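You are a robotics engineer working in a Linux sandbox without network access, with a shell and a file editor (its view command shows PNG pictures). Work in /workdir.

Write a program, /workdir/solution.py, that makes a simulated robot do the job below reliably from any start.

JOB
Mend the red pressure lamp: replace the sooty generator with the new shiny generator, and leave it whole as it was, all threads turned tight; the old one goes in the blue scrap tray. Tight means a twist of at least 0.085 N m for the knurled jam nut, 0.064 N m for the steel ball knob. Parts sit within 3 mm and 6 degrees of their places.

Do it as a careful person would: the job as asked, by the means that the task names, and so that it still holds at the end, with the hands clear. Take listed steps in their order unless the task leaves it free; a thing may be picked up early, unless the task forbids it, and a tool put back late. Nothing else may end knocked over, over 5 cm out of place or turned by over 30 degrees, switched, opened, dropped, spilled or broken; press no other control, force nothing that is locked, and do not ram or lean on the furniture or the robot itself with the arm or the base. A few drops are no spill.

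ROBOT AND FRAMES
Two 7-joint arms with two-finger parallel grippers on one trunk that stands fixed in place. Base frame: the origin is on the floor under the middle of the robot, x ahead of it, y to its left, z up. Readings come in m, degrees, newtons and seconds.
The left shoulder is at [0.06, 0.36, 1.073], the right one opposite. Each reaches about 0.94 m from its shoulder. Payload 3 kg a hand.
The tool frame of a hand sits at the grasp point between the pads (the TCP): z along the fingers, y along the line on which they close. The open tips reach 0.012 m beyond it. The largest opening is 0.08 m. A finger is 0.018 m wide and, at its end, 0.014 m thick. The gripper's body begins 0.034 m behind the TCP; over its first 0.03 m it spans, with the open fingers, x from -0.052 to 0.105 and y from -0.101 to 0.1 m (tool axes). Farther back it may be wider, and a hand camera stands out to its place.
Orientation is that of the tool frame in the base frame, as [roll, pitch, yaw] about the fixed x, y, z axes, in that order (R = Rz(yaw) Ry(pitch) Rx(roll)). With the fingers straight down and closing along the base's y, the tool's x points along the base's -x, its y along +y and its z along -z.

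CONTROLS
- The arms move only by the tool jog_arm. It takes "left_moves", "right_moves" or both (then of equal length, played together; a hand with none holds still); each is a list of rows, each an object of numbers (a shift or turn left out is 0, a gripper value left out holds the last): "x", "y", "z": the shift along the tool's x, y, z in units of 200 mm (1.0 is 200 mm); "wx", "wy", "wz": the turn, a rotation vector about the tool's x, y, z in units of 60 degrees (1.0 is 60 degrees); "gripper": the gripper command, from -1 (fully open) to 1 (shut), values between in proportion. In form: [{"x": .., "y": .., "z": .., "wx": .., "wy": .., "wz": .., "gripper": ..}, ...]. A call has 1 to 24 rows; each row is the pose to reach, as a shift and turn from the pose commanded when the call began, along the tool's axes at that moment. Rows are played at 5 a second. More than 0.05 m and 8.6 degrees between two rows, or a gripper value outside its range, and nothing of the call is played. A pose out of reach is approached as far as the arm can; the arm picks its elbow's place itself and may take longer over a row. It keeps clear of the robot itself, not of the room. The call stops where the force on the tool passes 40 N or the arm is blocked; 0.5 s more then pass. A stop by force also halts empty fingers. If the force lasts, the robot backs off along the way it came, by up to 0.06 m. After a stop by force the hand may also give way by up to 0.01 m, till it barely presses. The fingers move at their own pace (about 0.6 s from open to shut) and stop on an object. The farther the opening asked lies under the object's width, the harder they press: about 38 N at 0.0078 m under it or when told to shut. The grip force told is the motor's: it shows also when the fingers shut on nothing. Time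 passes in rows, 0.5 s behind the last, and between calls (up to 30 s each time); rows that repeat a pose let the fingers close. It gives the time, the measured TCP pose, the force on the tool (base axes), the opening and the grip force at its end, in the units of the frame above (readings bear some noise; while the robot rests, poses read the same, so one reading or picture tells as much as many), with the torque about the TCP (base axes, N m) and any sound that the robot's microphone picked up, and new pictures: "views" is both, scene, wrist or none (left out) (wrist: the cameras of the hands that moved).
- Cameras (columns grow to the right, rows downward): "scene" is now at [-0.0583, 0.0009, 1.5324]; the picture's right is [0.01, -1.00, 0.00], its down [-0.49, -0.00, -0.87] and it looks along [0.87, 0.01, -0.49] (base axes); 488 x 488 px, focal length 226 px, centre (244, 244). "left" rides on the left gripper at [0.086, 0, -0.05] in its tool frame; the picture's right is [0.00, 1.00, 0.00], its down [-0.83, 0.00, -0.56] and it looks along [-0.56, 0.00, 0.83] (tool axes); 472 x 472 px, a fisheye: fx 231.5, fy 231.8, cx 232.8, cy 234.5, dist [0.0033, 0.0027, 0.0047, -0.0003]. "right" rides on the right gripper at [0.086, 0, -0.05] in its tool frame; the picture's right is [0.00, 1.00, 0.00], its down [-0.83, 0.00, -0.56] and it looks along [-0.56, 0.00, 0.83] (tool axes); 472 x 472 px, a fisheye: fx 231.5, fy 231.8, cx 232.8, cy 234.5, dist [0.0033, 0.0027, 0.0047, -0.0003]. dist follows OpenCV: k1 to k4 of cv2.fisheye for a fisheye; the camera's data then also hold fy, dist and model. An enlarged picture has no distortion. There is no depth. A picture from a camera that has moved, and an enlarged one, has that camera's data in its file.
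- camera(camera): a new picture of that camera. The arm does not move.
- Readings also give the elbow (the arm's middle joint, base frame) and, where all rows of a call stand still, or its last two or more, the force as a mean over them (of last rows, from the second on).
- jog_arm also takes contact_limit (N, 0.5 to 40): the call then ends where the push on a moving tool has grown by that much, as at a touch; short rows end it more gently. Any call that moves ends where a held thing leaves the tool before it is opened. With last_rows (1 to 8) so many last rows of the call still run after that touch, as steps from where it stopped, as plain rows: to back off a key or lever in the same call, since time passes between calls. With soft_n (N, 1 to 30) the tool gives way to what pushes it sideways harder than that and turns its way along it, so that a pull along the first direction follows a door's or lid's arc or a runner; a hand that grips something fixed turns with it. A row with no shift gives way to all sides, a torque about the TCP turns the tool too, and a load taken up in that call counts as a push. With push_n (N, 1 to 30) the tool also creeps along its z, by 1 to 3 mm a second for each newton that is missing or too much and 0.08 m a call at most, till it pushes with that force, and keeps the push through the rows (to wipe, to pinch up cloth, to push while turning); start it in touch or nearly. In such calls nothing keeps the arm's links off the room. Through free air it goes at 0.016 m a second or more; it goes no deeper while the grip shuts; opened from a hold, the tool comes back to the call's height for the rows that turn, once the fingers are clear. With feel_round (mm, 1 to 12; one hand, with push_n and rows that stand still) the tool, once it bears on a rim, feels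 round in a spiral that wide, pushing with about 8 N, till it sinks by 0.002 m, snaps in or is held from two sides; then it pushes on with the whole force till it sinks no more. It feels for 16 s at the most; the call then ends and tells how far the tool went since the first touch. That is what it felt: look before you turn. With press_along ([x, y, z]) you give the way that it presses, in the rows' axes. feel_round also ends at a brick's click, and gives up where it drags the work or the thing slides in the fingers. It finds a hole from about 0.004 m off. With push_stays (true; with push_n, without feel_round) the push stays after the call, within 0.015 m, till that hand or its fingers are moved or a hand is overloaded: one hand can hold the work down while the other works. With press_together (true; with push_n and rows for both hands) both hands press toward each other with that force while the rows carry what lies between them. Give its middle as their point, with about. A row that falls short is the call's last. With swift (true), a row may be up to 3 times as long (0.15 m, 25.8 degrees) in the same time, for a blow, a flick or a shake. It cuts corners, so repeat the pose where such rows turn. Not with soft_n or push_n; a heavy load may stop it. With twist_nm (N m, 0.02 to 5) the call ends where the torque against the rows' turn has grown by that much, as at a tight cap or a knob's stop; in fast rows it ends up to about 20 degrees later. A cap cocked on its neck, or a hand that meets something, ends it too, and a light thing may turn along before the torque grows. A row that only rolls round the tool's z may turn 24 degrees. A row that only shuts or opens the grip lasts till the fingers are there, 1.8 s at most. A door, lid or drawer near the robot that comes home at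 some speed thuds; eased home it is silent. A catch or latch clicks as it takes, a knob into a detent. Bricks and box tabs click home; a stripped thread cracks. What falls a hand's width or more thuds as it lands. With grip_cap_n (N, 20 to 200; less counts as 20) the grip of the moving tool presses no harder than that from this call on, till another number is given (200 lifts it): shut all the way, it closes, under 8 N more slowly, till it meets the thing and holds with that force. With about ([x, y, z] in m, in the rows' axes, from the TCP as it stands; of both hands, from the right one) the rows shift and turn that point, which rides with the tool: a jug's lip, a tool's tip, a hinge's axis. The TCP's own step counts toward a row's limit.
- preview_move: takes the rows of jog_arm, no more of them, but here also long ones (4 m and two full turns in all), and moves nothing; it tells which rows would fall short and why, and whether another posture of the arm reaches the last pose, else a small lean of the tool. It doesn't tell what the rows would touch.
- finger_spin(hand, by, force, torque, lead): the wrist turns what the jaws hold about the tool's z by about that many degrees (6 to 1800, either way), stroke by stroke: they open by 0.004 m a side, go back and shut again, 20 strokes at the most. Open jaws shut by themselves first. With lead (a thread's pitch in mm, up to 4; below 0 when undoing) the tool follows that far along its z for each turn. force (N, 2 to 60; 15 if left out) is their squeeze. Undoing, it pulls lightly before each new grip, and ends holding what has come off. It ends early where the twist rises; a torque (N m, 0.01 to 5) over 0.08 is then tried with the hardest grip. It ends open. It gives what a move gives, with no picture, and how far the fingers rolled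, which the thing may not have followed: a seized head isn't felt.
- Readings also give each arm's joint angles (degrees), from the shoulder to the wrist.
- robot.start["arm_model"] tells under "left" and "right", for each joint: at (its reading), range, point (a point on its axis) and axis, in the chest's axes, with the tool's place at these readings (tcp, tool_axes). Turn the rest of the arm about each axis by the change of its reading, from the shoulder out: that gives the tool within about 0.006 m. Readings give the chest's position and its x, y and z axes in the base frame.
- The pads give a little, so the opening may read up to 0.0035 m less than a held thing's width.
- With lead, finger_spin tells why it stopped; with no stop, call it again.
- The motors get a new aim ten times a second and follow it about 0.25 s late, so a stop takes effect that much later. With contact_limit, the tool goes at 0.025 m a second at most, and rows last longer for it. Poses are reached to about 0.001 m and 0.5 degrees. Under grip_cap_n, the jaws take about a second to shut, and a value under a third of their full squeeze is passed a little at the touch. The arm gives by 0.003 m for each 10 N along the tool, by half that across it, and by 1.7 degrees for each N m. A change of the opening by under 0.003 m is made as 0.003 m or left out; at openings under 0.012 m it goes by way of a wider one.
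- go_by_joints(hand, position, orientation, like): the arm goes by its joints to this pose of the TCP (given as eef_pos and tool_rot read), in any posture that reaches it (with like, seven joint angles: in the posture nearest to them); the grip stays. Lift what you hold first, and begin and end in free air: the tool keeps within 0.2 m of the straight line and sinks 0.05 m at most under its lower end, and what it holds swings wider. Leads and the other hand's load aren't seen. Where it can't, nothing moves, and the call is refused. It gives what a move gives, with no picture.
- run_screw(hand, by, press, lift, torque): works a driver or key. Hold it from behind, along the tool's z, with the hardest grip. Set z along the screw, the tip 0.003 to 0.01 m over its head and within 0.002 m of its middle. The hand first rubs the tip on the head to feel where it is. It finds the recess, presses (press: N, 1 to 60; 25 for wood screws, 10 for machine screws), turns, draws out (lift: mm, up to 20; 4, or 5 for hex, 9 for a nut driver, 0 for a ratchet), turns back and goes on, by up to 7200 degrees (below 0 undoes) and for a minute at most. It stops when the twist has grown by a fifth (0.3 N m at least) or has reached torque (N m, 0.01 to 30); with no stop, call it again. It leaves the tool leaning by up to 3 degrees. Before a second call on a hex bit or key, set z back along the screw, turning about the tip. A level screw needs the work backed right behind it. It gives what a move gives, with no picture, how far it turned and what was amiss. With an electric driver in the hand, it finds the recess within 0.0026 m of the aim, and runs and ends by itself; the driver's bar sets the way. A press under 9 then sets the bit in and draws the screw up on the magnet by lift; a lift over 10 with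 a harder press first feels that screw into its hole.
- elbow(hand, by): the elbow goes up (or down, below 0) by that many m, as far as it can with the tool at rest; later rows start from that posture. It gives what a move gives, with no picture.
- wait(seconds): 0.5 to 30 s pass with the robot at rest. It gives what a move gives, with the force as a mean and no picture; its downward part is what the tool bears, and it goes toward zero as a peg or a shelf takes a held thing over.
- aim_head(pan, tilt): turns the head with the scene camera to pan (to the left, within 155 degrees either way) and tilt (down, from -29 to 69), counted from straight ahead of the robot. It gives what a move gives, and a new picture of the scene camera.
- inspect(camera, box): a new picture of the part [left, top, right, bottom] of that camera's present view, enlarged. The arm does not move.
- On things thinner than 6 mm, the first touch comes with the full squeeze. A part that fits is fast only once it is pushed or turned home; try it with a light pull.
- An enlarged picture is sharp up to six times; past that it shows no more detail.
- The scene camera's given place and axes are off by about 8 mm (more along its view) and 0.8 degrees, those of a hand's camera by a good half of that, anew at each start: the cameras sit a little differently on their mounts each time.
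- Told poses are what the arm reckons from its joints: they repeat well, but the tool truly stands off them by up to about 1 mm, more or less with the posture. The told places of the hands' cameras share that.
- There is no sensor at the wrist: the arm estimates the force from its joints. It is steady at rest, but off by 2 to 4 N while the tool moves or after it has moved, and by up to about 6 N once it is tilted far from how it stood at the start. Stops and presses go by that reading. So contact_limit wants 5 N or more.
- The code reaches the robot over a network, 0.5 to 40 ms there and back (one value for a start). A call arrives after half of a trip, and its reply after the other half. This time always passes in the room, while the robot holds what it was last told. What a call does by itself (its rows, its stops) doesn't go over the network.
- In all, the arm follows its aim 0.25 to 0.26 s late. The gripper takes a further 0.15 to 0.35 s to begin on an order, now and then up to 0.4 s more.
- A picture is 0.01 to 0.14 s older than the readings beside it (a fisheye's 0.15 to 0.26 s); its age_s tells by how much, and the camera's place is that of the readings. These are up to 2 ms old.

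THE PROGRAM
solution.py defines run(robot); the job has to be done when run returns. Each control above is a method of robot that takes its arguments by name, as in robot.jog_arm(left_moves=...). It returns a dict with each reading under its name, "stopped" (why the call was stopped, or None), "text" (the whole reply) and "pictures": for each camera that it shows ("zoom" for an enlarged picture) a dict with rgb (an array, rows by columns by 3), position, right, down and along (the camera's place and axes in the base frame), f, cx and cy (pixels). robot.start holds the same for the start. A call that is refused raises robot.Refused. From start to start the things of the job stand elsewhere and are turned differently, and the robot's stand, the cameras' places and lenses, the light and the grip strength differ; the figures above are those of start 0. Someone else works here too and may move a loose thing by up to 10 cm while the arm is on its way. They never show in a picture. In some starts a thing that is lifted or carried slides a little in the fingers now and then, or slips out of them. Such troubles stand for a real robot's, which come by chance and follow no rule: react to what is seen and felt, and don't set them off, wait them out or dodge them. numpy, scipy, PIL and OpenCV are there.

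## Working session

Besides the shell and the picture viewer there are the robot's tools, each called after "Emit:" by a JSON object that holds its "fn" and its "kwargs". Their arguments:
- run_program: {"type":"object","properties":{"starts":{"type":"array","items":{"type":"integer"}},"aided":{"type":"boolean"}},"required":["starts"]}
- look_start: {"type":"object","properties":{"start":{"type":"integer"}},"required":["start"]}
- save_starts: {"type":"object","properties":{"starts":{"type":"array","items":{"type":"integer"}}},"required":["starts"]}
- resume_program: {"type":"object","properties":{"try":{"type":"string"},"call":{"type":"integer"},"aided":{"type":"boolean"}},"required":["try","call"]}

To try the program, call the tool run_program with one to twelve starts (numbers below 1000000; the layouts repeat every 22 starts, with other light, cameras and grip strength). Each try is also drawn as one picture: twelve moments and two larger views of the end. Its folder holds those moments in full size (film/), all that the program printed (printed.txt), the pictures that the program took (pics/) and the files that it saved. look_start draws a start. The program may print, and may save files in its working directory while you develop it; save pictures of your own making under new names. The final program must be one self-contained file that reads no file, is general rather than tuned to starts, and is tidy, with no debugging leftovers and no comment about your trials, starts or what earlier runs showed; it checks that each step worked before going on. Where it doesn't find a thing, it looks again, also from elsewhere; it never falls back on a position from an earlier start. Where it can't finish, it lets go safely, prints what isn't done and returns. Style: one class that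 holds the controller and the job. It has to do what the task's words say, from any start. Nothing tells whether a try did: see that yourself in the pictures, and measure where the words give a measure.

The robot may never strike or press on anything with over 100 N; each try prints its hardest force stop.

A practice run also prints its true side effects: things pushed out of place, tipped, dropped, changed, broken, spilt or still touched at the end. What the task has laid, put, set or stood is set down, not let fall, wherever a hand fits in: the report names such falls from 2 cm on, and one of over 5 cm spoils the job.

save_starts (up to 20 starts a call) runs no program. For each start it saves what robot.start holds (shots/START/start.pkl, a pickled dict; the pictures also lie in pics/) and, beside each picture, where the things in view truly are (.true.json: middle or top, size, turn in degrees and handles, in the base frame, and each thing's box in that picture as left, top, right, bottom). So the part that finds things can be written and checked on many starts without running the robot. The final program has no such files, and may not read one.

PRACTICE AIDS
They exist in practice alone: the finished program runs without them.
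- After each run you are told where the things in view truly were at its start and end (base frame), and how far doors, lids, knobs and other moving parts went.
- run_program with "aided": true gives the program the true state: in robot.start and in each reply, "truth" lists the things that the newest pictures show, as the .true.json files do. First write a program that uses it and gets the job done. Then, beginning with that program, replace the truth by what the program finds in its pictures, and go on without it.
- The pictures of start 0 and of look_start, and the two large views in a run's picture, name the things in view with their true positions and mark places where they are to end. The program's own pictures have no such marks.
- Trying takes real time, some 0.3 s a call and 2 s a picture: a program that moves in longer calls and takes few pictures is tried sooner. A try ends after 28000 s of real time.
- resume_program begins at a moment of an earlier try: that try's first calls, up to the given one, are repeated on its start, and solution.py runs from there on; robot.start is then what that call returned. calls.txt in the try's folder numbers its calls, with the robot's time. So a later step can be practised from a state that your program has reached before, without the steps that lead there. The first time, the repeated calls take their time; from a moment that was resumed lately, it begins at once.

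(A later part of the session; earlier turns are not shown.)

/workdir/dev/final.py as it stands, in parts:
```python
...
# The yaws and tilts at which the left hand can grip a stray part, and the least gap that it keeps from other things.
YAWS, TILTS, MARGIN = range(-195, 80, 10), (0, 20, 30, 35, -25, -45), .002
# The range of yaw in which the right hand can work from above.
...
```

```bash
cd /workdir && sed -i 's/YAWS, TILTS, MARGIN = range(-195, 80, 10)/YAWS, TILTS, MARGIN = range(-195, 80, 5)/' dev/final.py && sed -n 1,470p dev/final.py
```

```text
"""Mends the red pressure lamp: takes it apart, swaps the generator and puts it together again.

The left hand handles the parts and finds them by fitting wire models to its camera's pictures.
The right hand holds the lamp down and scraps the sooty generator.
Lengths are in metres and angles in degrees, unless a comment says otherwise.
"""
from contextlib import suppress
from functools import cache
from types import SimpleNamespace

import cv2
import numpy as np
from scipy.linalg import block_diag
from scipy.spatial.distance import cdist
from scipy.spatial.transform import Rotation

UP = np.array([0., 0., 1.])

# ---------------------------------------------------------------- the robot

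SHOULDERS = {'left': np.array([.06, .36, 1.073]), 'right': np.array([.06, -.36, 1.073])}
WRIST_BACK, WRIST_ASIDE, ARM_LENGTH = .207, .088, .7135
CAMERA_PLACE = np.array([.086, 0, -.05])
CAMERA_AXES = np.array([[0, 1, 0], [-.82687, 0, -.5624], [-.5624, 0, .82687]])
# Convex pieces of a finger, by their end faces in mm: half width, inner and outer side, place along the tool.
FINGER = [[(9, 0, 14, 11), (9, 0, 15, -9)], [(10, 8, 16, -9), (11, 16, 28, -25), (11, 10, 28, -36)]]
# Boxes in mm (x, y and z range in the tool frame): palm, camera, cable box and wrist.
HAND = [(-22, 22, -102, 102, -50, -34), (-32, 32, -102, 102, -104, -50), (65, 115, -25, 25, -105, -45),
        (-56, -30, -30, 30, -90, -50), (-48, 48, -48, 48, -260, -104)]
# The forearm's end in mm (toward the elbow, sideways, along the tool), from the wrist.
FOREARM = (33, 160, -60, 130, -55, 55)

# ---------------------------------------------------------------- the lamp and its repair board


def wall(radius, low, high):
    return radius, 0, 0, low, 0, 0, high


def model(least, size, middle, rings=(), rods=(), solids=(), tint=(0, np.inf)):
    """A wire model in mm: rings (radius, z), rods (radius, two ends), upright cylinders that hide what is behind.

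    least is the support at which it counts as seen, size and middle (a height) frame its picture,
    and tint bounds the ratio of blue to red in its colour.
    """
    return dict(least=least, size=size / 1000, middle=middle / 1000, tint=tint, turn=np.eye(3), yaw=0,
                rings=np.reshape(rings, (-1, 2)) / 1000, rods=np.reshape(rods, (-1, 7)) / 1000,
                solids=np.reshape(solids, (-1, 5)) / 1000)


GREY, BRASS_OR_RED = (.6, np.inf), (0, .44)
MODELS = {
    'board': model(.3, 600, 0, rods=[(0, x, y, 0, x, y + 140, 0) for x in (-110, 110) for y in (-280, -140, 0, 140)]
                   + [(0, -110, y, 0, 110, y, 0) for y in (-280, 280)], solids=[(0, 0, 70, 0, 260)]),
    'block': model(.6, 70, 14, rings=[(6.3, 14)]),
    'gallery': model(.4, 160, 120, rings=[(51.5, 120.9), (49.7, 114.5), (59.7, 113.8), (36.7, 115.7)]),
    'stub': model(.45, 70, 126, rings=[(6.1, 125.6), (3.2, 126.7)]),
    'stud': model(.4, 70, 265, rings=[(2, 271)], rods=[wall(3, 260, 269)]),
    'knob': model(.38, 80, 12, rings=[(8.8, 21.9), (12.1, 6), (8.4, .5), (3, 0)], rods=[wall(12.25, 6, 18)],
                  solids=[(0, 0, 12.1, 6, 19), (0, 0, 8.4, 0, 21.9)], tint=GREY),
    'hood': model(.5, 170, 25, rings=[(65.45, 8.9), (29, 48.4)], solids=[(0, 0, 29, 46, 48.4)], tint=BRASS_OR_RED),
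    'globe': model(.5, 150, 75, rings=[(46.5, 99), (48.75, 99.6), (46.6, 1.5), (48.85, 1.8)]),
    'burner': model(.5, 140, 100, rings=[(2, 158), (3, 144.4), (3, 99.3)],
                    rods=[wall(3, 104, 156), (0, -32, -7.8, 97, -6, -7.8, 97), (0, -32, 7.8, 97, -6, 7.8, 97)]
                    + [(0, x, -y, z, x, y, z) for x, y, z in ((8, 5.5, 98), (-35, 2, 89.5), (-3, 1, 144.4))]
                    + [(3.8, 0, 9 * side, 94.2, 0, 20 * side, 94.2) for side in (-1, 1)]
                    + [(12.1, 0, y, 56, 0, y, 68) for y in (-25.4, 24.7)], solids=[(0, 0, 3, 99, 157)]),
    'cup': model(.4, 80, 8, rings=[(12.7, 12.7), (11.9, 13.1), (3.65, 12.2), (5.05, 12.2), (12.8, 1.3), (3.65, 0)],
                 rods=[wall(12.85, 2, 12)], solids=[(0, 0, 12.7, 0, 12.2)], tint=GREY),
    'nut': model(.45, 80, 20, rings=[(9.4, 29.8), (3.65, 29.8), (10.4, 1.5), (9.4, 0), (6.3, 0)],
                 rods=[wall(10.3, 2, 28)], solids=[(0, 0, 9.4, 0, 29.8), (0, 0, 10.3, 0, 28.5)], tint=BRASS_OR_RED),
    'new generator': model(.4, 100, 45, rings=[(5, 11.8), (5, 10.3), (2.8, .8), (1.15, 82)],
                           rods=[wall(2.95, 14, 74)], solids=[(0, 0, 2.8, 0, 76), (0, 0, 5, 10, 11.8)],
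                           tint=BRASS_OR_RED),
}
MODELS['old generator'] = dict(MODELS['new generator'], tint=GREY)


def part(base, seat, grip, width, opening, force, hover, columns, proud=0., beside=0., doubt=1.):
    """How a part sits on the lamp and how it is handled.

    Fitted, its foot is seat over the board, in line with base; it rests proud of that till screwed or pushed home.
    It is gripped at grip over its foot and beside its axis; hover above that, the hand stops to look.
    columns are cylinders (radius, height) that contain it.
    It counts as tipped if that makes its picture's support better by doubt.
    """
    return SimpleNamespace(base=base, seat=seat, grip=grip, width=width, opening=opening, force=force, hover=hover,
                           columns=columns, radius=columns[0][0], proud=proud, beside=beside, doubt=doubt)


PARTS = {
    'knob': part('stud', .260, .015, .0243, .040, 25, .035, [(.0123, .0225)], proud=.006),
    'hood': part('stud', .206, .044, .0574, .080, 25, .045, [(.066, .020), (.048, .034), (.030, .053)], doubt=.05),
    'globe': part('gallery', .113, .098, .0040, .012, 30, .060, [(.049, .100)], beside=.0475, doubt=.04),
    'burner': part('gallery', .113, .131, .0055, .020, 200, .045, [(.040, .100), (.004, .158)], proud=.0013, doubt=.08),
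    'cup': part('stub', .146, .020, .0255, .037, 20, .055, [(.0128, .013)]),
    'nut': part('stub', .116, .023, .0203, .031, 30, .070, [(.0104, .030)], proud=.0055),
    'old generator': part('stub', .116, .056, .0050, .022, 30, .040, [(.0045, .012), (.003, .082)]),
    'new generator': part('stub', .116, .061, .0053, .022, 30, .040, [(.0045, .012), (.003, .082)], doubt=.035),
}
STUB_RADIUS, DECK, THREAD_PITCH = .027, .115, .001
BOARD_HALF, BOARD_THICK = (.11, .28), .012
TRAY_SIDES, TRAY_RIM, ROD_SIDES = (.09, .125), .018, (.011, .082)
# Where parts wait: on the board, in its frame, or on the lamp's deck, in the lamp's frame.
BLOCK = (.055, .16, 0)
BOARD_PLACES = {'knob': (-.088, .105, 0), 'hood': (-.047, .22, 0), 'new generator': (-.06, -.135, .004)}
DECK_PLACES = {'cup': (.028, 0, DECK), 'nut': (.005, -.032, DECK)}
# Upright tubes (x, y, height, outer radius, inner radius or -1 if solid) that contain the fixed things:
# the fount, gallery, rim, socket, stub and valve wheel, and the board's block, holder, peg and cleats.
LAMP_BODY = [(0, 0, .066, .072, -1), (0, 0, .112, .061, -1), (0, 0, .119, .052, .05), (0, 0, .124, .008, -1),
             (-.027, 0, .127, .006, -1)] + [(-.068, y, .1, .007, -1) for y in (-.009, 0, .009)]
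FIXTURES = [(.055, .16, .014, .018, -1), (-.06, -.135, .014, .018, -1), (-.06, .135, .014, .005, -1)]
FIXTURES += [(.081 * np.cos(angle), .081 * np.sin(angle), .008, .008, -1)
             for angle in np.radians(np.add.outer((-120, 0, 120), (-8, 0, 8))).flat]

# ---------------------------------------------------------------- ways of working

# Hand poses (yaw, tilt, place from the hood's foot) from which the camera's mount is measured.
CALIBRATION_POSES = [(70, 0, (0, 0, .125)), (0, 20, (0, 0, .12)), (0, 0, (-.02, 0, .115)), (-90, 0, (0, 0, .11)),
                     (-180, -45, (-.05, 0, .13)), (-120, -45, (-.03, -.03, .14)), (-150, -20, (-.06, -.03, .17))]
# Hand poses (yaw, tilt, shift) from which to look for a thing that isn't where it was.
VANTAGES = [(-150, -30, (-.09, -.03, 0)), (-100, -30, (-.02, -.12, 0)), (-75, 0, (0, -.02, 0)), (0, 0, (0, 0, 0))]
# A held part may be as it was, have slid or have tipped: by how much it has then sunk, and the spread round that.
SLIDES = [(0, [.002, .002, .001]), (.009, [.002, .002, .014]), (.005, [.002, .002, .01, 0, 8])]
# The burner hangs by a thin stud, so it can also twist and lean across the pads.
BURNER_SLIDES = [(0, [.002, .002, .001, 0, 0, 5]), (.009, [.002, .002, .014, 0, 0, 5]),
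                 (.006, [.016, .002, .014, 0, 17, 20])]
# The spreads, coarse and then fine, within which a part that has slipped from the fingers may stand askew.
ON_RIM = [[.018, .018, .008, 10, 10], [.004, .004, .004, 5, 5]]
PERCHES = {'globe': ON_RIM, 'hood': ON_RIM, 'burner': [[.028, .028, .008, 12, 12, 15], [.006, .006, .006, 8, 8, 8]]}
# Sideways shifts to try when a part doesn't go in.
NUDGES = np.array([(0, 0, 0), (0, 0, 0), (1, 0, 0), (-1, 0, 0), (0, 1, 0), (0, -1, 0)]) * .0015
LOOKOUT, RIGHT_REST = 1.3, np.array([.5, -.3, 1.15])
STROKE = 72
# The share of the tray's floor that is covered, at the least, when the generator lies in it.
COVERED = .02
# The yaws and tilts at which the left hand can grip a stray part, and the least gap that it keeps from other things.
YAWS, TILTS, MARGIN = range(-195, 80, 5), (0, 20, 30, 35, -25, -45), .002
# The range of yaw in which the right hand can work from above.
RIGHT_YAWS = (-105, 125)

# ---------------------------------------------------------------- geometry


def rotations(vectors):
    return Rotation.from_rotvec(vectors, degrees=True).as_matrix()


def rotation_vector(matrix):
    return Rotation.from_matrix(matrix).as_rotvec(degrees=True)


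def toward(angle):
    return rotations(angle * UP)[:, 0]


def bearing(vector):
    return np.degrees(np.arctan2(vector[1], vector[0]))


def wrap(angle):
    return (angle + 180) % 360 - 180


def level(point, z):
    return np.array([point[0], point[1], z])


def apart(a, b):
    return np.hypot(a[0] - b[0], a[1] - b[1])


def attitude(yaw, tilt):
    """The tool's axes: fingers down and swung by tilt toward yaw, with the camera on the other side."""
    return rotations(yaw * UP) @ rotations([0, -tilt, 0]) @ np.diag([-1., 1, -1])


def in_reach(hand, tcp, tool):
    wrist = tool.T @ (tcp - SHOULDERS[hand]) - WRIST_BACK * UP
    return np.hypot(np.hypot(wrist[0], wrist[1]) - WRIST_ASIDE, wrist[2]) <= ARM_LENGTH


def leaned(hand, tcp, tool):
    """The tool's axes, leaned outward no more than the arm needs to reach tcp."""
    axis = np.cross(tcp - SHOULDERS[hand], UP)
    leans = rotations(np.outer(np.arange(0, 50, .25), axis / np.linalg.norm(axis))) @ tool
    return next((axes for axes in leans if in_reach(hand, tcp, axes)), leans[-1])


def gap(points, tubes):
    """The least distance of some points from upright tubes; below zero if one lies inside."""
    aside = cdist(points[:, :2], tubes[:, :2])
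    return np.maximum(np.maximum(aside - tubes[:, 3], tubes[:, 4] - aside), points[:, 2:] - tubes[:, 2]).min(initial=1)


def jog_row(shift, turn):
    return dict(zip(('x', 'y', 'z', 'wx', 'wy', 'wz'), map(float, [*shift / .2, *turn / 60])))


@cache
def box_points(box):
    sides = np.reshape(box, (3, 2))
    lines = [np.linspace(low, high, int(abs(high - low) / 8) + 2) for low, high in sides]
    points = np.stack(np.meshgrid(*lines), -1).reshape(-1, 3)
    return points[(points[..., None] == sides).any((1, 2))] / 1000


def arm_points(hand, tcp, tool, opening):
    """Points all over the hand and the end of its forearm."""
    fingers = [(-10, 10, side * round(opening * 500), side * (round(opening * 500) + thick), *span)
               for side in (-1, 1) for thick, span in ((15, (-9, 12)), (28, (-34, -14)))]
    wrist = tcp - WRIST_BACK * tool[:, 2]
    elbow = SHOULDERS[hand] + .2 * toward(bearing(tcp - SHOULDERS[hand])) + .26 * UP
    aside = np.cross(elbow - wrist, tool[:, 2])
    aside /= np.linalg.norm(aside)
    return np.vstack([tcp + box_points(box) @ tool.T for box in HAND + fingers]
                     + [wrist + box_points(FOREARM) @ np.array([np.cross(tool[:, 2], aside), aside, tool[:, 2]])])


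# ---------------------------------------------------------------- vision
# A mount is the camera's shift and turn from its told place on the hand.
# A state is a model's place and its turn about its middle, followed by a mount: twelve numbers.
# A spread tells how far each of these is free, with place and turn along axes that are swung by the model's yaw.


def sample(image, pixels):
    return cv2.remap(image, pixels.astype(np.float32), None, cv2.INTER_LINEAR)


def camera(view, mount):
    eye = view['tcp'] + (CAMERA_PLACE + mount[..., :3]) @ view['tool'].T
    return eye, CAMERA_AXES @ np.swapaxes(view['tool'] @ rotations(mount[..., 3:]), -1, -2)


def rays(view, mount, pixels):
    """The camera's place and the directions, one unit deep, in which it sees the pixels."""
    eye, axes = camera(view, mount)
    return eye, np.insert((pixels - view['centre']) / view['f'], 2, 1, axis=-1) @ axes


def project(view, mount, points):
    eye, axes = camera(view, mount)
    seen = (points - eye) @ axes.T
    return np.clip(seen[:, :2] / np.maximum(seen[:, 2:], .005) * view['f'] + view['centre'], -9e3, 9e3).astype(np.int32)


def leave_out(view, mount, pieces):
    """Takes what some convex pieces, given by their corners, cover out of the picture's mask."""
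    for piece in pieces:
        cv2.fillConvexPoly(view['free'], cv2.convexHull(project(view, mount, piece)), 0)


def hulls(tubes, z):
    """The convex pieces that upright tubes make above a height."""
    ring = np.array([toward(angle) for angle in range(0, 360, 15)])
    return [np.vstack([level(tube, end) + tube[3] * ring for end in (z, tube[2])])
            for tube in tubes if tube[2] > z + .005]


def tinted(view, shape):
    """Where the picture has a model's colour."""
    rgb = cv2.GaussianBlur(view['rgb'].astype(np.float32), (0, 0), 1.) + 4
    return (shape['tint'][0] * rgb[..., 0] < rgb[..., 2]) & (rgb[..., 2] < shape['tint'][1] * rgb[..., 0])


def make_view(picture, tcp, opening, mount):
    """An enlarged picture with its edge directions and a mask that leaves out the hand."""
    told = np.array([picture[axis] for axis in ('right', 'down', 'along')])
    image = cv2.GaussianBlur(np.log(picture['rgb'].astype(np.float32) + 25), (0, 0), 1.)
    dx, dy = (cv2.Sobel(image, cv2.CV_32F, *order, scale=.125) for order in ((1, 0), (0, 1)))
    xx, xy, yy = (dx * dx).sum(2), (dx * dy).sum(2), (dy * dy).sum(2)
    view = dict(tcp=tcp, tool=Rotation.from_matrix(told.T @ CAMERA_AXES).as_matrix(), image=image,
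                rgb=picture['rgb'], edges=np.dstack([xx - yy, 2 * xy]) / (xx + yy + .03 ** 2)[..., None],
                free=np.ones(image.shape[:2], np.float32), f=picture['f'], centre=(picture['cx'], picture['cy']))
    pieces = [[(sx * x, sy * (opening * 500 + y), z) for x, *ys, z in piece for y in ys for sx in (-1, 1)]
              for piece in FINGER for sy in (-1, 1)]
    pieces.append([(x, y, z) for x, z in ((22, -33), (32, -70)) for y in (-60, 60)])
    leave_out(view, mount, [np.array(piece) / 1000 @ view['tool'].T + tcp for piece in pieces])
    return dict(view, free=cv2.erode(view['free'], np.ones((5, 5))))


def outline(shape, eyes):
    """Points on a model's edges, their directions and whether they show, for each eye in the model's frame."""
    points, tangents = [], []
    for radius, z in shape['rings']:
        count = int(np.clip(radius * 2000, 14, 56))
        angles = np.arctan2(eyes[:, 1:2], eyes[:, :1]) + (np.arange(count) + .5) * 2 * np.pi / count
        points.append(np.dstack([radius * np.cos(angles), radius * np.sin(angles), np.full_like(angles, z)]))
        tangents.append(np.dstack([-np.sin(angles), np.cos(angles), np.zeros_like(angles)]))
    for rod in shape['rods']:
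        radius, first, last = rod[0], rod[1:4], rod[4:]
        length = np.linalg.norm(last - first)
        line, axis = np.linspace(first, last, int(np.clip(length * 400, 4, 14))), (last - first) / length
        beside = np.cross(axis, eyes - first)
        distance = np.linalg.norm(beside, axis=1, keepdims=True) + 1e-9
        near = np.minimum(radius / distance, 1)
        for side in (-1, 1) if radius else (1,):
            rim = near * np.cross(beside, axis) + side * np.sqrt(1 - near ** 2) * beside
            points.append(line + (radius / distance * rim)[:, None])
            tangents.append(np.broadcast_to(axis, points[-1].shape))
    points, tangents = np.concatenate(points, 1), np.concatenate(tangents, 1)
    shows, sight = np.ones(points.shape[:2], bool), eyes[:, None] - points
    for x, y, radius, low, high in shape['solids']:
        start, way = points[..., :2] - (x, y), sight[..., :2]
        ends = [(z - points[..., 2]) / (sight[..., 2] + 1e-9) for z in (low + .0003, high - .0003)]
        first, last = np.clip(np.minimum(*ends), 0, 1), np.clip(np.maximum(*ends), 0, 1)
        nearest = np.clip(-(start * way).sum(2) / ((way ** 2).sum(2) + 1e-12), first, last)
        shows &= (last <= first) | (np.linalg.norm(start + nearest[..., None] * way, axis=2) > radius - .0003)
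    return points, tangents, shows


def turned(shape, states):
    return rotations(states[..., 3:6]) @ shape['turn']


def freedoms(shape, spread):
    """The changes of state that a spread allows, one for each number that it leaves free."""
    swing = rotations(-shape['yaw'] * UP)
    return (spread[:, None] * block_diag(swing, swing, np.eye(6)))[spread > 0]


def drawn(view, shape, states):
    """For each state the pixels of a model's edges, their normals, their weights and whether they face the camera."""
    eyes, axes = camera(view, states[:, 6:])
    turn, middle = turned(shape, states), shape['middle'] * UP
    eyes = np.einsum('bji,bj->bi', turn, eyes - states[:, :3] - shape['turn'] @ middle) + middle
    axes = np.swapaxes(axes @ turn, 1, 2)
    points, tangents, shows = outline(shape, eyes)
    points, tangents = (points - eyes[:, None]) @ axes, tangents @ axes
    flat = points[..., :2] / np.maximum(points[..., 2:], .005)
    along = tangents[..., :2] - flat * tangents[..., 2:]
    normals = along[..., ::-1] * (1, -1) / (np.linalg.norm(along, axis=2, keepdims=True) + 1e-9)
    pixels = flat * view['f'] + view['centre']
    return pixels, normals, shows * sample(view['free'], pixels), shows


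def support(view, shape, states, blur=0.):
    """How well the picture's edges follow the model in each state: about 0 by chance, 1 at the very best."""
    edges = cv2.GaussianBlur(view['edges'], (0, 0), blur) if blur else view['edges']
    scores = []
    for some in np.array_split(states, len(states) // 2000 + 1):
        pixels, normals, weights, shows = drawn(view, shape, some)
        seen, x, y = sample(edges, pixels), normals[..., 0], normals[..., 1]
        match = seen[..., 0] * (x * x - y * y) + seen[..., 1] * 2 * x * y
        scores.append((match * weights).sum(1) / np.maximum(weights.sum(1), .4 * shows.sum(1) + 1))
    return np.concatenate(scores)


def nearest_edges(view, pixels, normals, reach):
    """For each point the way along its normal to the likeliest edge, and how clear that edge is."""
    steps = np.arange(-2 * reach - 2, 2 * reach + 2.1, .5)
    across = pixels[:, None] + normals[:, None] * steps[:, None]
    slope = np.linalg.norm(np.gradient(sample(view['image'], across), axis=1), axis=2) * 2
    before, peak, after = slope[:, :-2], slope[:, 1:-1], slope[:, 2:]
    clear = (peak > before) * (peak >= after) * peak ** 2 / (peak ** 2 + .03 ** 2)
    best = (clear * np.sqrt(peak) * np.exp(-.5 * (steps[1:-1] / reach) ** 2)).argmax(1)
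    before, peak, after, clear = (values[np.arange(len(best)), best] for values in (before, peak, after, clear))
    return steps[best + 1] + .25 * (before - after) / np.minimum(before - 2 * peak + after, -1e-9), clear


def refine(views, shape, state, guess, spread, reaches):
    """Robust least squares that draws the model's edges onto those of the pictures."""
    units = freedoms(shape, spread)
    for reach in reaches:
        slopes, gaps, weights = [], [], []
        for view in views:
            pixels, normals, weight, _ = drawn(view, shape, np.vstack([state, state + units * 1e-3]))
            gap, clear = nearest_edges(view, pixels[0], normals[0], reach)
            slopes.append(((pixels[1:] - pixels[0]) * normals[0]).sum(2).T * 1e3)
            gaps.append(gap)
            weights.append(weight[0] * clear)
        slopes, gaps, weights = np.vstack(slopes), np.concatenate(gaps), np.concatenate(weights)
        step, to_guess = np.zeros(len(units)), units @ (guess - state) / (units ** 2).sum(1)
        for scale in (reach, reach / 2, reach / 2):
            weighted = slopes.T * .3 * weights / (1 + ((gaps - slopes @ step) / scale) ** 2) ** 2
            step = np.linalg.solve(weighted @ slopes + 4 * np.eye(len(units)), weighted @ gaps + 4 * to_guess)
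        state = state + step @ units
    return state


def locate(view, shape, foot, spread, mount, budget=12000, keep=8, by_tint=False):
    """The likeliest fits of a model near foot, best first. spread bounds its place and then its turn.

    budget bounds the number of states tried; by_tint leaves out those whose middle has the wrong colour.
    """
    guess = np.r_[foot, 0, 0, 0, mount]
    spread = np.pad(np.array(spread, float), (0, 12 - len(spread)))
    units = freedoms(shape, spread)
    pixels, normals, _, shows = drawn(view, shape, np.vstack([guess, guess + units * 1e-3]))
    travel = np.sqrt(((((pixels[1:] - pixels[0]) * normals[0]).sum(2) * 1e3)[:, shows[0]] ** 2).mean(1))
    pitch = 2.
    while np.prod(2 * np.round(travel / pitch) + 1) > budget:
        pitch *= 1.05
    counts = np.round(travel / pitch).astype(int)
    cells = np.indices(2 * counts + 1).reshape(len(units), -1).T - counts
    states = guess + cells / np.maximum(counts, 1) @ units
    scores, fits, tried = np.full(len(states), -1.), [], np.ones(len(states), bool)
    if by_tint:
        fitting = np.pad(cv2.dilate(tinted(view, shape) * view['free'], np.ones((5, 5))), (0, 1))
        middles = project(view, mount, states[:, :3] + shape['turn'][:, 2] * shape['middle'])
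        x, y = np.clip(middles, -1, np.array(fitting.shape[::-1]) - 1).T
        tried = fitting[y, x] > 0
    if tried.any():
        scores[tried] = support(view, shape, states[tried], pitch / 2)
    while len(fits) < keep and scores.max() > -1:
        best = scores.argmax()
        scores[np.abs(cells - cells[best]).max(1) <= 2] = -1
        state = refine([view], shape, states[best], guess, spread, (pitch + 1, 2.5, 2, 1.5, 1.5))
        turn, middle = turned(shape, state), state[:3] + shape['turn'][:, 2] * shape['middle']
        fits.append(SimpleNamespace(foot=middle - turn[:, 2] * shape['middle'], middle=middle, turn=turn,
                                    support=support(view, shape, state[None])[0]))
    return sorted(fits, key=lambda fit: -fit.support)


def has_tint(view, shape, fit, mount):
    """Whether the picture has the model's colour inside its outline."""
    pixels, _, weights, _ = drawn(view, dict(shape, turn=fit.turn), np.r_[fit.foot, 0, 0, 0, mount][None])
    rim = pixels[weights > .5].astype(np.int32)
    if len(rim) < 5:
        return False
    inside = cv2.fillConvexPoly(np.zeros(view['free'].shape, np.uint8), cv2.convexHull(rim), 1) * view['free'] > 0
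    return tinted(view, shape)[inside].sum() > inside.sum() / 2


def colour_mask(view, channel, ratio):
    """Where one colour channel outweighs both others by that ratio."""
    rgb = cv2.GaussianBlur(view['rgb'].astype(np.float32), (0, 0), 1.) + 8
    return ((rgb[..., channel] > ratio * np.delete(rgb, channel, 2).max(2)) * view['free'] > 0).astype(np.uint8)


def red_patches(view, mount):
    """The camera's place and the ways to the largest red patches, each as long as if the patch were the hood."""
    red = cv2.morphologyEx(colour_mask(view, 0, 1.7), cv2.MORPH_CLOSE, np.ones((5, 5)))
    cv2.drawContours(red, cv2.findContours(red, cv2.RETR_EXTERNAL, cv2.CHAIN_APPROX_SIMPLE)[0], -1, 1, cv2.FILLED)
    inside = cv2.distanceTransform(red, cv2.DIST_L2, 5)
    for _ in range(3):
        _, radius, _, middle = cv2.minMaxLoc(inside)
        if radius > view['f'] / 40:
            cv2.circle(inside, middle, int(radius * 1.5), 0, cv2.FILLED)
            eye, ray = rays(view, mount, np.array(middle))
            yield eye, ray * MODELS['hood']['rings'][0, 0] * view['f'] / radius


def find_hood(views, mount):
    """The foot of the red hood, tried at the red patches of some pictures, or None."""
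    fits = [locate(view, MODELS['hood'], eye + way * share - .015 * UP, [.03] * 3, mount, 5000)[0]
            for view in views for eye, way in red_patches(view, mount) for share in (.6, .7, .8, .9, 1.)]
    best = max(fits, key=lambda fit: fit.support, default=None)
    return best.foot if best and best.support > MODELS['hood']['least'] + .1 else None


def find_patches(view, mask, z, sides, slack):
    """The patches of a mask that are like a rectangle with those sides at height z, the best first."""
    patches = []
    for contour in cv2.findContours(mask.astype(np.uint8), cv2.RETR_EXTERNAL, cv2.CHAIN_APPROX_SIMPLE)[0]:
        eye, ways = rays(view, np.zeros(6), contour[:, 0])
        if ways[:, 2].max() < -.2:
            corners = eye + ways * (z - eye[2]) / ways[:, 2:]
            middle, size, angle = cv2.minAreaRect(corners[:, :2].astype(np.float32))
            misfit = np.abs(np.sort(size) - sides).max()
            if misfit < slack:
                inside = cv2.drawContours(np.zeros(mask.shape, np.uint8), [contour], -1, 1, cv2.FILLED)
                patches.append(SimpleNamespace(misfit=misfit, middle=level(middle, z), inside=inside,
                                               yaw=angle + 90 * (size[1] > size[0])))
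    return sorted(patches, key=lambda patch: patch.misfit)


def find_tray(view, z):
    """The blue tray whose rim is at height z, with the covered share of its floor, or None."""
    blue = colour_mask(view, 2, 1.25)
```

```bash
cd /workdir && sed -n 470,930p dev/final.py
```

```text
    blue = colour_mask(view, 2, 1.25)
    for tray in find_patches(view, cv2.morphologyEx(blue, cv2.MORPH_CLOSE, np.ones((25, 25))), z, TRAY_SIDES, .04):
        depth = cv2.distanceTransform(tray.inside, cv2.DIST_L2, 5)
        floor = (depth >= .35 * depth.max()) * view['free'] > 0
        tray.covered = (floor > blue).sum() / max(floor.sum(), 1)
        return tray
    return None


def find_rods(view, z):
    """What looks like the sooty generator lying at height z: dark and grey, with wood round it."""
    red, green, blue = cv2.split(cv2.GaussianBlur(view['rgb'].astype(np.float32), (0, 0), 1.) + 4)
    dark = red < .55 * cv2.morphologyEx(red, cv2.MORPH_CLOSE, np.ones((int(view['f'] / 12),) * 2))
    grey, wood = ((green > .65 * red) & (low * red < blue) & (blue < high * red) for low, high in ((.5, 1.15), (0, .8)))
    for rod in find_patches(view, dark * grey * view['free'] > 0, z, ROD_SIDES, .009):
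        distance = cv2.distanceTransform(1 - np.pad(rod.inside, 50), cv2.DIST_L2, 5) / np.sqrt(rod.inside.sum())
        if np.pad(wood, 50)[(distance > .15) & (distance < .3)].mean() > .75:
            yield rod


class Mender:
    """The controller and the job. A step that goes wrong raises RuntimeError and is then tried again."""

    def __init__(self, robot):
        self.robot, self.now, self.at_rest = robot, robot.start, False
        self.lenses = robot.start.get('pictures')
        self.aims = {hand: (self.heading(hand), 0) for hand in SHOULDERS}
        self.held = dict.fromkeys(SHOULDERS)
        self.mount = np.zeros(6)
        self.board, self.board_yaw, self.burner_yaw = None, 0., 0.
        self.places, self.tray = {}, None
        # Parts that have slipped from the hand or out of sight since they were last gripped.
        self.lost = set()
        # The yaw at which to park the part in the left hand before it can be gripped properly, or None.
        self.park_yaw = None

    # ------------------------------------------------------------ the arms

    def call(self, control, **arguments):
        reply = getattr(self.robot, control)(**arguments)
        self.at_rest = control in ('wait', 'inspect')
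        if 'left_eef_pos' in reply:
            self.now = reply
        return reply

    def tcp(self, hand='left'):
        return np.array(self.now[hand + '_eef_pos'])

    def tool(self, hand='left'):
        return Rotation.from_euler('xyz', self.now[hand + '_tool_rot'], degrees=True).as_matrix()

    def heading(self, hand, near=0.):
        """The hand's yaw, counted so that it lies within half a turn of near."""
        return near + wrap(bearing(self.tool(hand)[:, 1]) - 90 - near)

    def jog(self, rows, hand='left', **limits):
        """Plays rows. Returns False if a contact or twist limit ended them."""
        stop = self.call('jog_arm', **{hand + '_moves': rows}, **limits)['stopped']
        unasked = stop and 'as much as' not in stop and 'amount asked' not in stop
        if unasked:
            self.call('wait', seconds=1.5)
        self.check_hold(hand)
        if unasked:
            raise RuntimeError(stop)
        return not stop

    def move(self, to, yaw=None, tilt=None, hand='left', step=.04, turn=8., opening=None, **limits):
        """Moves the TCP straight to a point. Returns False if a limit stopped it on the way."""
        last_yaw, last_tilt = self.aims[hand]
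        yaw, tilt = last_yaw if yaw is None else yaw, last_tilt if tilt is None else tilt
        while True:
            start, axes, last_yaw = self.tcp(hand), self.tool(hand), self.heading(hand, last_yaw)
            swing = yaw - last_yaw
            tip = rotation_vector(rotations(-swing * UP) @ attitude(yaw, tilt) @ axes.T)
            count = int(max(np.linalg.norm(to - start) / step, np.hypot(swing, np.linalg.norm(tip)) / turn))
            while True:
                count += 1
                shares = np.arange(1, min(count, 24) + 1) / count
                shifts = np.outer(shares, to - start)
                tools = [leaned(hand, start + shift, rotations(share * swing * UP) @ rotations(share * tip) @ axes)
                         for share, shift in zip(shares, shifts)]
                if all(np.linalg.norm(rotation_vector(a.T @ b)) < 8.5 for a, b in zip([axes] + tools, tools)):
                    break
            rows = [jog_row(axes.T @ shift, rotation_vector(axes.T @ tool)) for shift, tool in zip(shifts, tools)]
            if opening is not None:
                rows[0]['gripper'] = 1 - opening / .04
            try:
                arrived = self.jog(rows, hand, **limits)
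            finally:
                last_yaw = self.heading(hand, last_yaw + swing * shares[-1] / 2)
                self.aims[hand] = last_yaw, tilt
            if not arrived or count <= 24:
                if arrived and np.linalg.norm(self.tcp(hand) - to) > .015:
                    raise RuntimeError(f'the {hand} hand falls short of its aim')
                self.aims[hand] = yaw, tilt
                return arrived

    def rise(self, by, hand='left', **options):
        return self.move(self.tcp(hand) + by * UP, hand=hand, **options)

    def grip(self, opening, hand='left', force=200):
        self.jog([{'gripper': 1 - opening / .04}], hand, grip_cap_n=force)

    def travel(self, to, yaw, tilt=0, opening=None):
        """Takes the empty left hand to a point: up, over everything and down, unless it is nearly there."""
        if apart(self.tcp(), to) > .01 or abs(yaw - self.aims['left'][0]) > 10 or tilt != self.aims['left'][1]:
            height = max(self.top() + .04, self.board[2] + .29, to[2])
            if self.tcp()[2] < height - .005:
                self.move(level(self.tcp(), height))
            self.move(level(to, height), yaw, tilt, opening=opening)
        self.move(to, yaw, tilt, opening=opening)

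    def rest_left(self):
        """Takes the left hand aside, and brings its elbow back over the forearm if it has wandered."""
        self.travel(self.on_board(-.14, .13, .36), -60)
        joints = list(self.now['left_joint angles'])
        if abs(joints[2] - 8) > 12:
            joints[0], joints[2] = joints[0] + joints[2] - 8, 8
            with suppress(self.robot.Refused):
                self.call('go_by_joints', hand='left', position=self.now['left_eef_pos'],
                          orientation=self.now['left_tool_rot'], like=joints)

    def rest_right(self):
        """Draws the right hand back along its fingers and takes it aside."""
        if np.linalg.norm(self.tcp('right') - RIGHT_REST) > .02:
            self.rise(.015, 'right')
            self.move(self.tcp('right') - .1 * self.tool('right')[:, 2], hand='right')
            self.move(level(self.tcp('right'), max(self.tcp('right')[2], self.board[2] + .18)), hand='right')
            self.move(RIGHT_REST, 40, 30, 'right')

    # ------------------------------------------------------------ where things are

    def on_board(self, *place):
        return self.board + rotations(self.board_yaw * UP) @ place

    def lamp_yaw(self):
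        return bearing(self.places['gallery'] - self.places['stub'])

    def on_lamp(self, *place):
        return self.places['gallery'] + rotations(self.lamp_yaw() * UP) @ place

    def seat(self, name):
        return self.places[PARTS[name].base] + PARTS[name].seat * UP

    def mouth(self, name):
        """Where a part comes to rest on the lamp before it is screwed or pushed home."""
        return self.seat(name) + PARTS[name].proud * UP

    def parking(self, name):
        if name in DECK_PLACES:
            return self.on_lamp(*DECK_PLACES[name])
        if name in BOARD_PLACES:
            return self.on_board(*BOARD_PLACES[name])
        return self.places['block'] + (.003 if name == 'burner' else 0) * UP

    def upright(self):
        """The axes of a standing part. All but the burner are round, so they share its yaw."""
        return rotations(self.burner_yaw * UP)

    def is_near(self, name, place, within=.012):
        return np.linalg.norm(self.places[name] - place) < within

    def is_astray(self, name):
        within = max(.012, PARTS[name].radius / 2)
        return not any(self.is_near(name, place(name), within) for place in (self.seat, self.parking))

    def is_over_board(self, point):
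        return (np.abs((point - self.board) @ rotations(self.board_yaw * UP))[:2] < BOARD_HALF).all()

    def ground(self, point):
        """The point of the board, or of the table round it, that lies under a point."""
        return level(point, self.board[2] - (0 if self.is_over_board(point) else BOARD_THICK))

    def tubes(self, without=None):
        """Upright tubes (middle of the top, outer and inner radius) that contain all that stands on the board."""
        away = [without] + [held.name for held in self.held.values() if held]
        tubes = [(*self.on_lamp(*tube[:3]), *tube[3:]) for tube in LAMP_BODY]
        tubes += [(*self.on_board(*tube[:3]), *tube[3:]) for tube in FIXTURES]
        tubes += [(*foot + height * UP, radius, -1) for name, foot in self.places.items()
                  if name in PARTS and name not in away for radius, height in PARTS[name].columns]
        if self.tray and without:
            rim = [(x / 10 * TRAY_SIDES[1], y / 8 * TRAY_SIDES[0], 0) for x in range(-5, 6) for y in range(-4, 5)
                   if abs(x) == 5 or abs(y) == 4]
            tubes += [(*self.tray.middle + rotations(self.tray.yaw * UP) @ point, .003, -1) for point in rim]
        return np.array(tubes)

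    def top(self):
        return self.tubes()[:, 2].max()

    def room(self, hand, tcp, tool, opening, without=None):
        """The least gap between the hand in that pose and other things, unknown ones beyond the board included."""
        points, tubes = arm_points(hand, tcp, tool, opening), self.tubes(without)
        x, y, z = ((points - self.board) @ rotations(self.board_yaw * UP)).T
        beyond = np.maximum(np.minimum(.17 - x, .3 - y), np.maximum(z - .28, -BOARD_HALF[0] - x)).min()
        beneath = (z + BOARD_THICK * (x < -BOARD_HALF[0] - .01))[np.linalg.norm(points - tcp, axis=1) > .06].min()
        return min(beyond, beneath, gap(points[points[:, 2] < tubes[:, 2].max() + .012], tubes), .012)

    # ------------------------------------------------------------ looking

    def look(self, point, size, hand='left'):
        """An enlarged picture that shows about that size round a point."""
        if not self.at_rest:
            self.call('wait', seconds=.5)
        lens, mount = self.lenses[hand], self.mount * (hand == 'left')
        eye, axes = camera(dict(tcp=self.tcp(hand), tool=self.tool(hand)), mount)
        ray = axes @ (point - eye)
        aside = np.hypot(ray[0], ray[1]) + 1e-9
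        half = np.clip(lens['f'] * np.arctan2(size / 2, np.linalg.norm(ray)), 40, 160)
        middle = (lens['cx'], lens['cy']) + lens['f'] * np.arctan2(aside, ray[2]) * ray[:2] / aside
        middle = np.clip(middle, 20 + half, len(lens['rgb']) - 20 - half)
        reply = self.call('inspect', camera=hand, box=[int(edge) for edge in (*(middle - half), *(middle + half))])
        return make_view(reply['pictures']['zoom'], self.tcp(hand), self.now[hand + '_opening'], mount)

    def sight(self, name, foot, spread, hidden=()):
        """Looks for a thing that stands near a point. Returns the picture and the fits, best first.

        What some hidden tubes cover is left out of the picture.
        """
        shape, wide = dict(MODELS[name], turn=self.upright()), spread > .02
        view = self.look(foot + shape['middle'] * UP, shape['size'] + 2 * max(spread - .015, 0))
        leave_out(view, self.mount, hulls(hidden, foot[2]))
        return view, locate(view, shape, foot, [spread, spread, 0, 0, 0, 40 * (name == 'burner')], self.mount,
                            80000 if wide else 12000, int(8 + 200 * spread), wide)

    def perch(self, view, name):
        """The fit of a part that has come down askew, told as an upright one that is gripped alike."""
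        fit = SimpleNamespace(foot=self.places[name] + .004 * UP, turn=self.upright())
        for spread in PERCHES[name]:
            fit = locate(view, dict(MODELS[name], turn=fit.turn), fit.foot, spread, self.mount, 60000, 16)[0]
        fit.foot += PARTS[name].grip * (fit.turn[:, 2] - UP)
        fit.support -= PARTS[name].doubt
        return fit

    def accept(self, name, fits, margin):
        """Notes the best of some fits as a thing's place if its support is enough by a margin. Returns whether."""
        fit = max(fits, key=lambda fit: fit.support, default=None)
        if not fit or fit.support <= MODELS[name]['least'] + margin:
            return False
        shift = fit.foot - self.places[name]
        for moved in ('gallery', 'stub', 'stud') if name == 'gallery' else (name,):
            self.places[moved] = self.places[moved] + shift
        if name == 'burner':
            self.burner_yaw = bearing(fit.turn[:, 0])
        return True

    def find(self, name, spread=.008):
        """Looks for a thing where it should be, and notes its exact place. Returns whether it is there."""
        view, fits = self.sight(name, self.places[name], spread)
        if name in self.lost and name in PERCHES:
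            fits.append(self.perch(view, name))
        return self.accept(name, fits, .05 * (name in self.lost))

    def search(self, name):
        """Looks for a part all over the board and the lamp's deck. Returns whether it is found."""
        self.lost.add(name)
        areas, found = [(self.on_board(0, y, 0), .13) for y in (-.22, 0, .22)], []
        if PARTS[name].base == 'stub':
            areas.append((self.on_lamp(0, 0, DECK), .045))
        # The globe and the burner stand one round the other; nothing else can be inside another thing.
        tubes = self.tubes(name)[:0 if name in ('globe', 'burner') else None]

        def plausible(foot, spread):
            view, fits = self.sight(name, foot, spread, tubes)
            return [fit for fit in fits
                    if gap(fit.middle[None], tubes) > 0 and has_tint(view, MODELS[name], fit, self.mount)]

        for middle, spread in areas:
            for guess in plausible(middle, spread)[:3]:
                found += plausible(guess.foot if middle[2] > self.board[2] else self.ground(guess.foot), .008)
        return self.accept(name, found, .1)

    def spot(self, name):
        """Finds a thing: from here if it can be seen, else from other places."""
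        if self.find(name):
            return
        for yaw, tilt, shift in VANTAGES:
            self.travel(level(self.places[name] + shift, max(self.top() + .05, self.board[2] + .3)), yaw, tilt)
            if self.find(name) or name in PARTS and self.search(name):
                return
        raise RuntimeError(f'the {name} is not seen standing anywhere')

    # ------------------------------------------------------------ taking a part

    def grip_point(self, name, yaw, tilt=0):
        """Where to grip a part: a low one higher up if the hand is tilted so that its camera hangs low."""
        height = max(PARTS[name].grip, .021 * (tilt > 0))
        return self.places[name] + height * UP + PARTS[name].beside * toward(yaw - 90)

    def clear_yaw(self, name, foot, usual, tilt):
        """The yaw, near the usual one, that leaves the left hand most room round a part at foot, or None."""
        rooms = {}
        for yaw in YAWS:
            tcp, tool = self.grip_point(name, yaw, tilt) + foot - self.places[name], attitude(yaw, tilt)
            if in_reach('left', tcp, tool):
                rooms[yaw] = self.room('left', tcp, tool, PARTS[name].opening, name)
        return max((yaw for yaw in rooms if rooms[yaw] >= MARGIN), default=None,
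                   key=lambda yaw: rooms[yaw] - 1e-5 * abs(yaw - usual))

    def choose_grip(self, name, usual_yaw, usual_tilt):
        """The yaw and tilt at which to grip a part and, if that tilt is not the usual one, the yaw to park it at."""
        if not self.is_astray(name):
            return usual_yaw, usual_tilt, None
        for tilt in (usual_tilt, *TILTS):
            yaw = self.clear_yaw(name, self.places[name], usual_yaw, tilt)
            if yaw is not None:
                park_yaw = None if tilt == usual_tilt else self.clear_yaw(name, self.parking(name), yaw, tilt)
                if tilt == usual_tilt or park_yaw is not None:
                    return yaw, tilt, park_yaw
        raise RuntimeError(f'the hand has no room round the {name}')

    def take(self, name, yaw, tilt=0):
        """Gets a part into the left hand. One that can't be gripped at that tilt is first brought back to its place."""
        for _ in range(3):
            if not self.held['left']:
                self.pick(name, yaw, tilt)
            if self.park_yaw is None:
                return
            self.park(self.park_yaw)
        raise RuntimeError(f'the {name} does not stay at its place')

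    def pick(self, name, usual_yaw, usual_tilt):
        """Grips a part: follows it if it has been moved, loosens it if it is fitted."""
        if name in self.lost:
            self.spot(name)
        for _ in range(5):
            foot, (yaw, tilt, self.park_yaw) = self.places[name], self.choose_grip(name, usual_yaw, usual_tilt)
            self.travel(self.grip_point(name, yaw, tilt) + PARTS[name].hover * UP, yaw, tilt, PARTS[name].opening)
            self.spot(name)
            if self.is_near(name, foot, .008):
                self.reach(name, yaw, tilt)
                loosen = {'knob': self.unscrew_knob, 'burner': self.pull_burner, 'nut': self.unscrew_nut}.get(name)
                return loosen() if loosen and self.is_near(name, self.seat(name)) else self.grasp(name)
        raise RuntimeError(f'the {name} does not stay in one place')

    def reach(self, name, yaw, tilt):
        """Lowers the open fingers round a part."""
        point = self.grip_point(name, yaw, tilt)
        self.travel(point + PARTS[name].hover * .7 * UP, yaw, tilt)
        if not self.move(point, contact_limit=7) and not self.move(point, contact_limit=6):
            if self.tcp()[2] > point[2] + .006:
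                raise RuntimeError(f'something is in the way of the {name}')
            point = self.tcp() + .001 * UP
        self.move(point)

    def grasp(self, name, hand='left', slack=.003):
        """Shuts the fingers on a part, and notes its foot and its axes in the tool's frame."""
        self.grip(0, hand, PARTS[name].force)
        if abs(self.now[hand + '_opening'] - PARTS[name].width) > slack:
            raise RuntimeError(f'the {name} is not between the fingers')
        self.held[hand] = SimpleNamespace(name=name, foot=self.tool(hand).T @ (self.places[name] - self.tcp(hand)),
                                          turn=self.tool(hand).T @ self.upright())
        self.lost.discard(name)

    def check_hold(self, hand):
        """Raises if the hand has lost its part, after noting where that most likely is."""
        held = self.held[hand]
        if held and self.now[hand + '_opening'] < PARTS[held.name].width / 2:
            foot, self.held[hand] = self.held_foot(hand), None
            known = [self.mouth(held.name), self.parking(held.name)]
            self.places[held.name] = next((place for place in known if apart(place, foot) < .015), self.ground(foot))
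            self.lost.add(held.name)
            raise RuntimeError(f'the {held.name} slipped out of the fingers')

    # ------------------------------------------------------------ carrying and setting down

    def held_foot(self, hand='left'):
        return self.tcp(hand) + self.tool(hand) @ self.held[hand].foot

    def measure_hold(self):
        """Looks at how the part sits in the fingers, for it may have slid or tipped, and aims to hold it upright."""
        held, yaw = self.held['left'], self.aims['left'][0]
        part, shape, turn = PARTS[held.name], MODELS[held.name], self.tool() @ held.turn
        view = self.look(self.held_foot() + shape['middle'] * turn[:, 2], shape['size'])
        slides, pivot = (BURNER_SLIDES, shape['middle']) if held.name == 'burner' else (SLIDES, part.grip)
        shape = dict(shape, turn=turn, yaw=yaw, middle=pivot)
        same, slid, tipped = (locate(view, shape, self.held_foot() - drop * UP, spread, self.mount, 40000)[0]
                              for drop, spread in slides)
        fit = slid if slid.support > same.support + .06 else same
        if tipped.support > max(same.support, slid.support) + part.doubt:
            fit = tipped
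        if fit.support > shape['least']:
            held.foot, held.turn = self.tool().T @ (fit.foot - self.tcp()), self.tool().T @ fit.turn
            if fit is tipped:
                self.aims['left'] = yaw, bearing((-held.turn[2, 2], -held.turn[0, 2]))

    def carry(self, foot, yaw=None, tilt=None, **options):
        """Moves the held part's foot straight to a point."""
        yaw, tilt = (last if new is None else new for last, new in zip(self.aims['left'], (yaw, tilt)))
        tool = attitude(yaw, tilt)
        for _ in range(3):
            tcp = foot - tool @ self.held['left'].foot
            tool = leaned('left', tcp, attitude(yaw, tilt))
        return self.move(tcp, yaw, tilt, **options)

    def lift(self, height):
        """Draws the held part straight up, gently at first, till its foot is at that height."""
        foot = self.held_foot()
        if not self.carry(level(foot, min(foot[2] + .03, height)), step=.005, contact_limit=12):
            raise RuntimeError(f"the {self.held['left'].name} is caught")
        self.carry(level(foot, height), step=.015)
        self.measure_hold()
        if self.held_foot()[2] < height - .003:
            self.carry(level(foot, height))

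    def set_down(self, place, entry, landmark=None):
        """Lowers the held part till it rests at place(name). At entry above that, it is lined up by sight."""
        name = self.held['left'].name
        for nudge in NUDGES:
            self.carry(place(name) + entry * UP, contact_limit=8)
            self.measure_hold()
            if landmark:
                self.find(landmark)
            foot = place(name) + nudge
            self.carry(foot + entry * UP, contact_limit=10)
            self.carry(foot + min(.008, entry / 2) * UP, step=.004, contact_limit=6)
            rests = not self.carry(foot - .007 * UP, step=.002, contact_limit=5)
            if rests and self.held_foot()[2] > foot[2] + .0035:
                self.measure_hold()
            if rests and self.held_foot()[2] < foot[2] + .0035:
                self.places[name] = place(name)
                return
            self.carry(level(self.held_foot(), max(foot[2] + entry, self.held_foot()[2] + .005)), step=.01)
        raise RuntimeError(f'the {name} does not go into its place')

    def put(self, place, yaw, entry, landmark=None):
        """Carries the held part over everything and sets it down."""
        height = self.top() + .02
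        self.lift(height)
        self.carry(level(place(self.held['left'].name), height), yaw)
        self.set_down(place, entry, landmark)

    def open_fingers(self, hand='left'):
        held, self.held[hand] = self.held[hand], None
        self.grip(PARTS[held.name].opening, hand)
        return held.name

    def confirm(self, name, place):
        """Backs off from a part that has been let go, and checks that it stands at its place."""
        self.places[name] = place
        self.rise(PARTS[name].hover, step=.015)
        self.spot(name)
        if not self.is_near(name, place, .004):
            raise RuntimeError(f'the {name} does not stand where it was put')

    def release(self):
        name = self.open_fingers()
        self.confirm(name, self.places[name])

    def park(self, yaw, entry=.025, landmark=None):
        self.put(self.parking, yaw, entry, landmark)
        self.release()

    # ------------------------------------------------------------ threads and the snap

    def spin(self, by, **options):
        """Turns what is between the fingers with the wrist. Returns why it stopped, or ''."""
        yaw, joint = self.aims['left'][0], self.now['left_joint angles'][6]
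        reply = self.call('finger_spin', hand='left', by=by, lead=float(np.sign(by) * THREAD_PITCH * 1000), **options)
        self.aims['left'] = self.heading('left', yaw + self.now['left_joint angles'][6] - joint), 0
        return reply['stopped'] or ''
```

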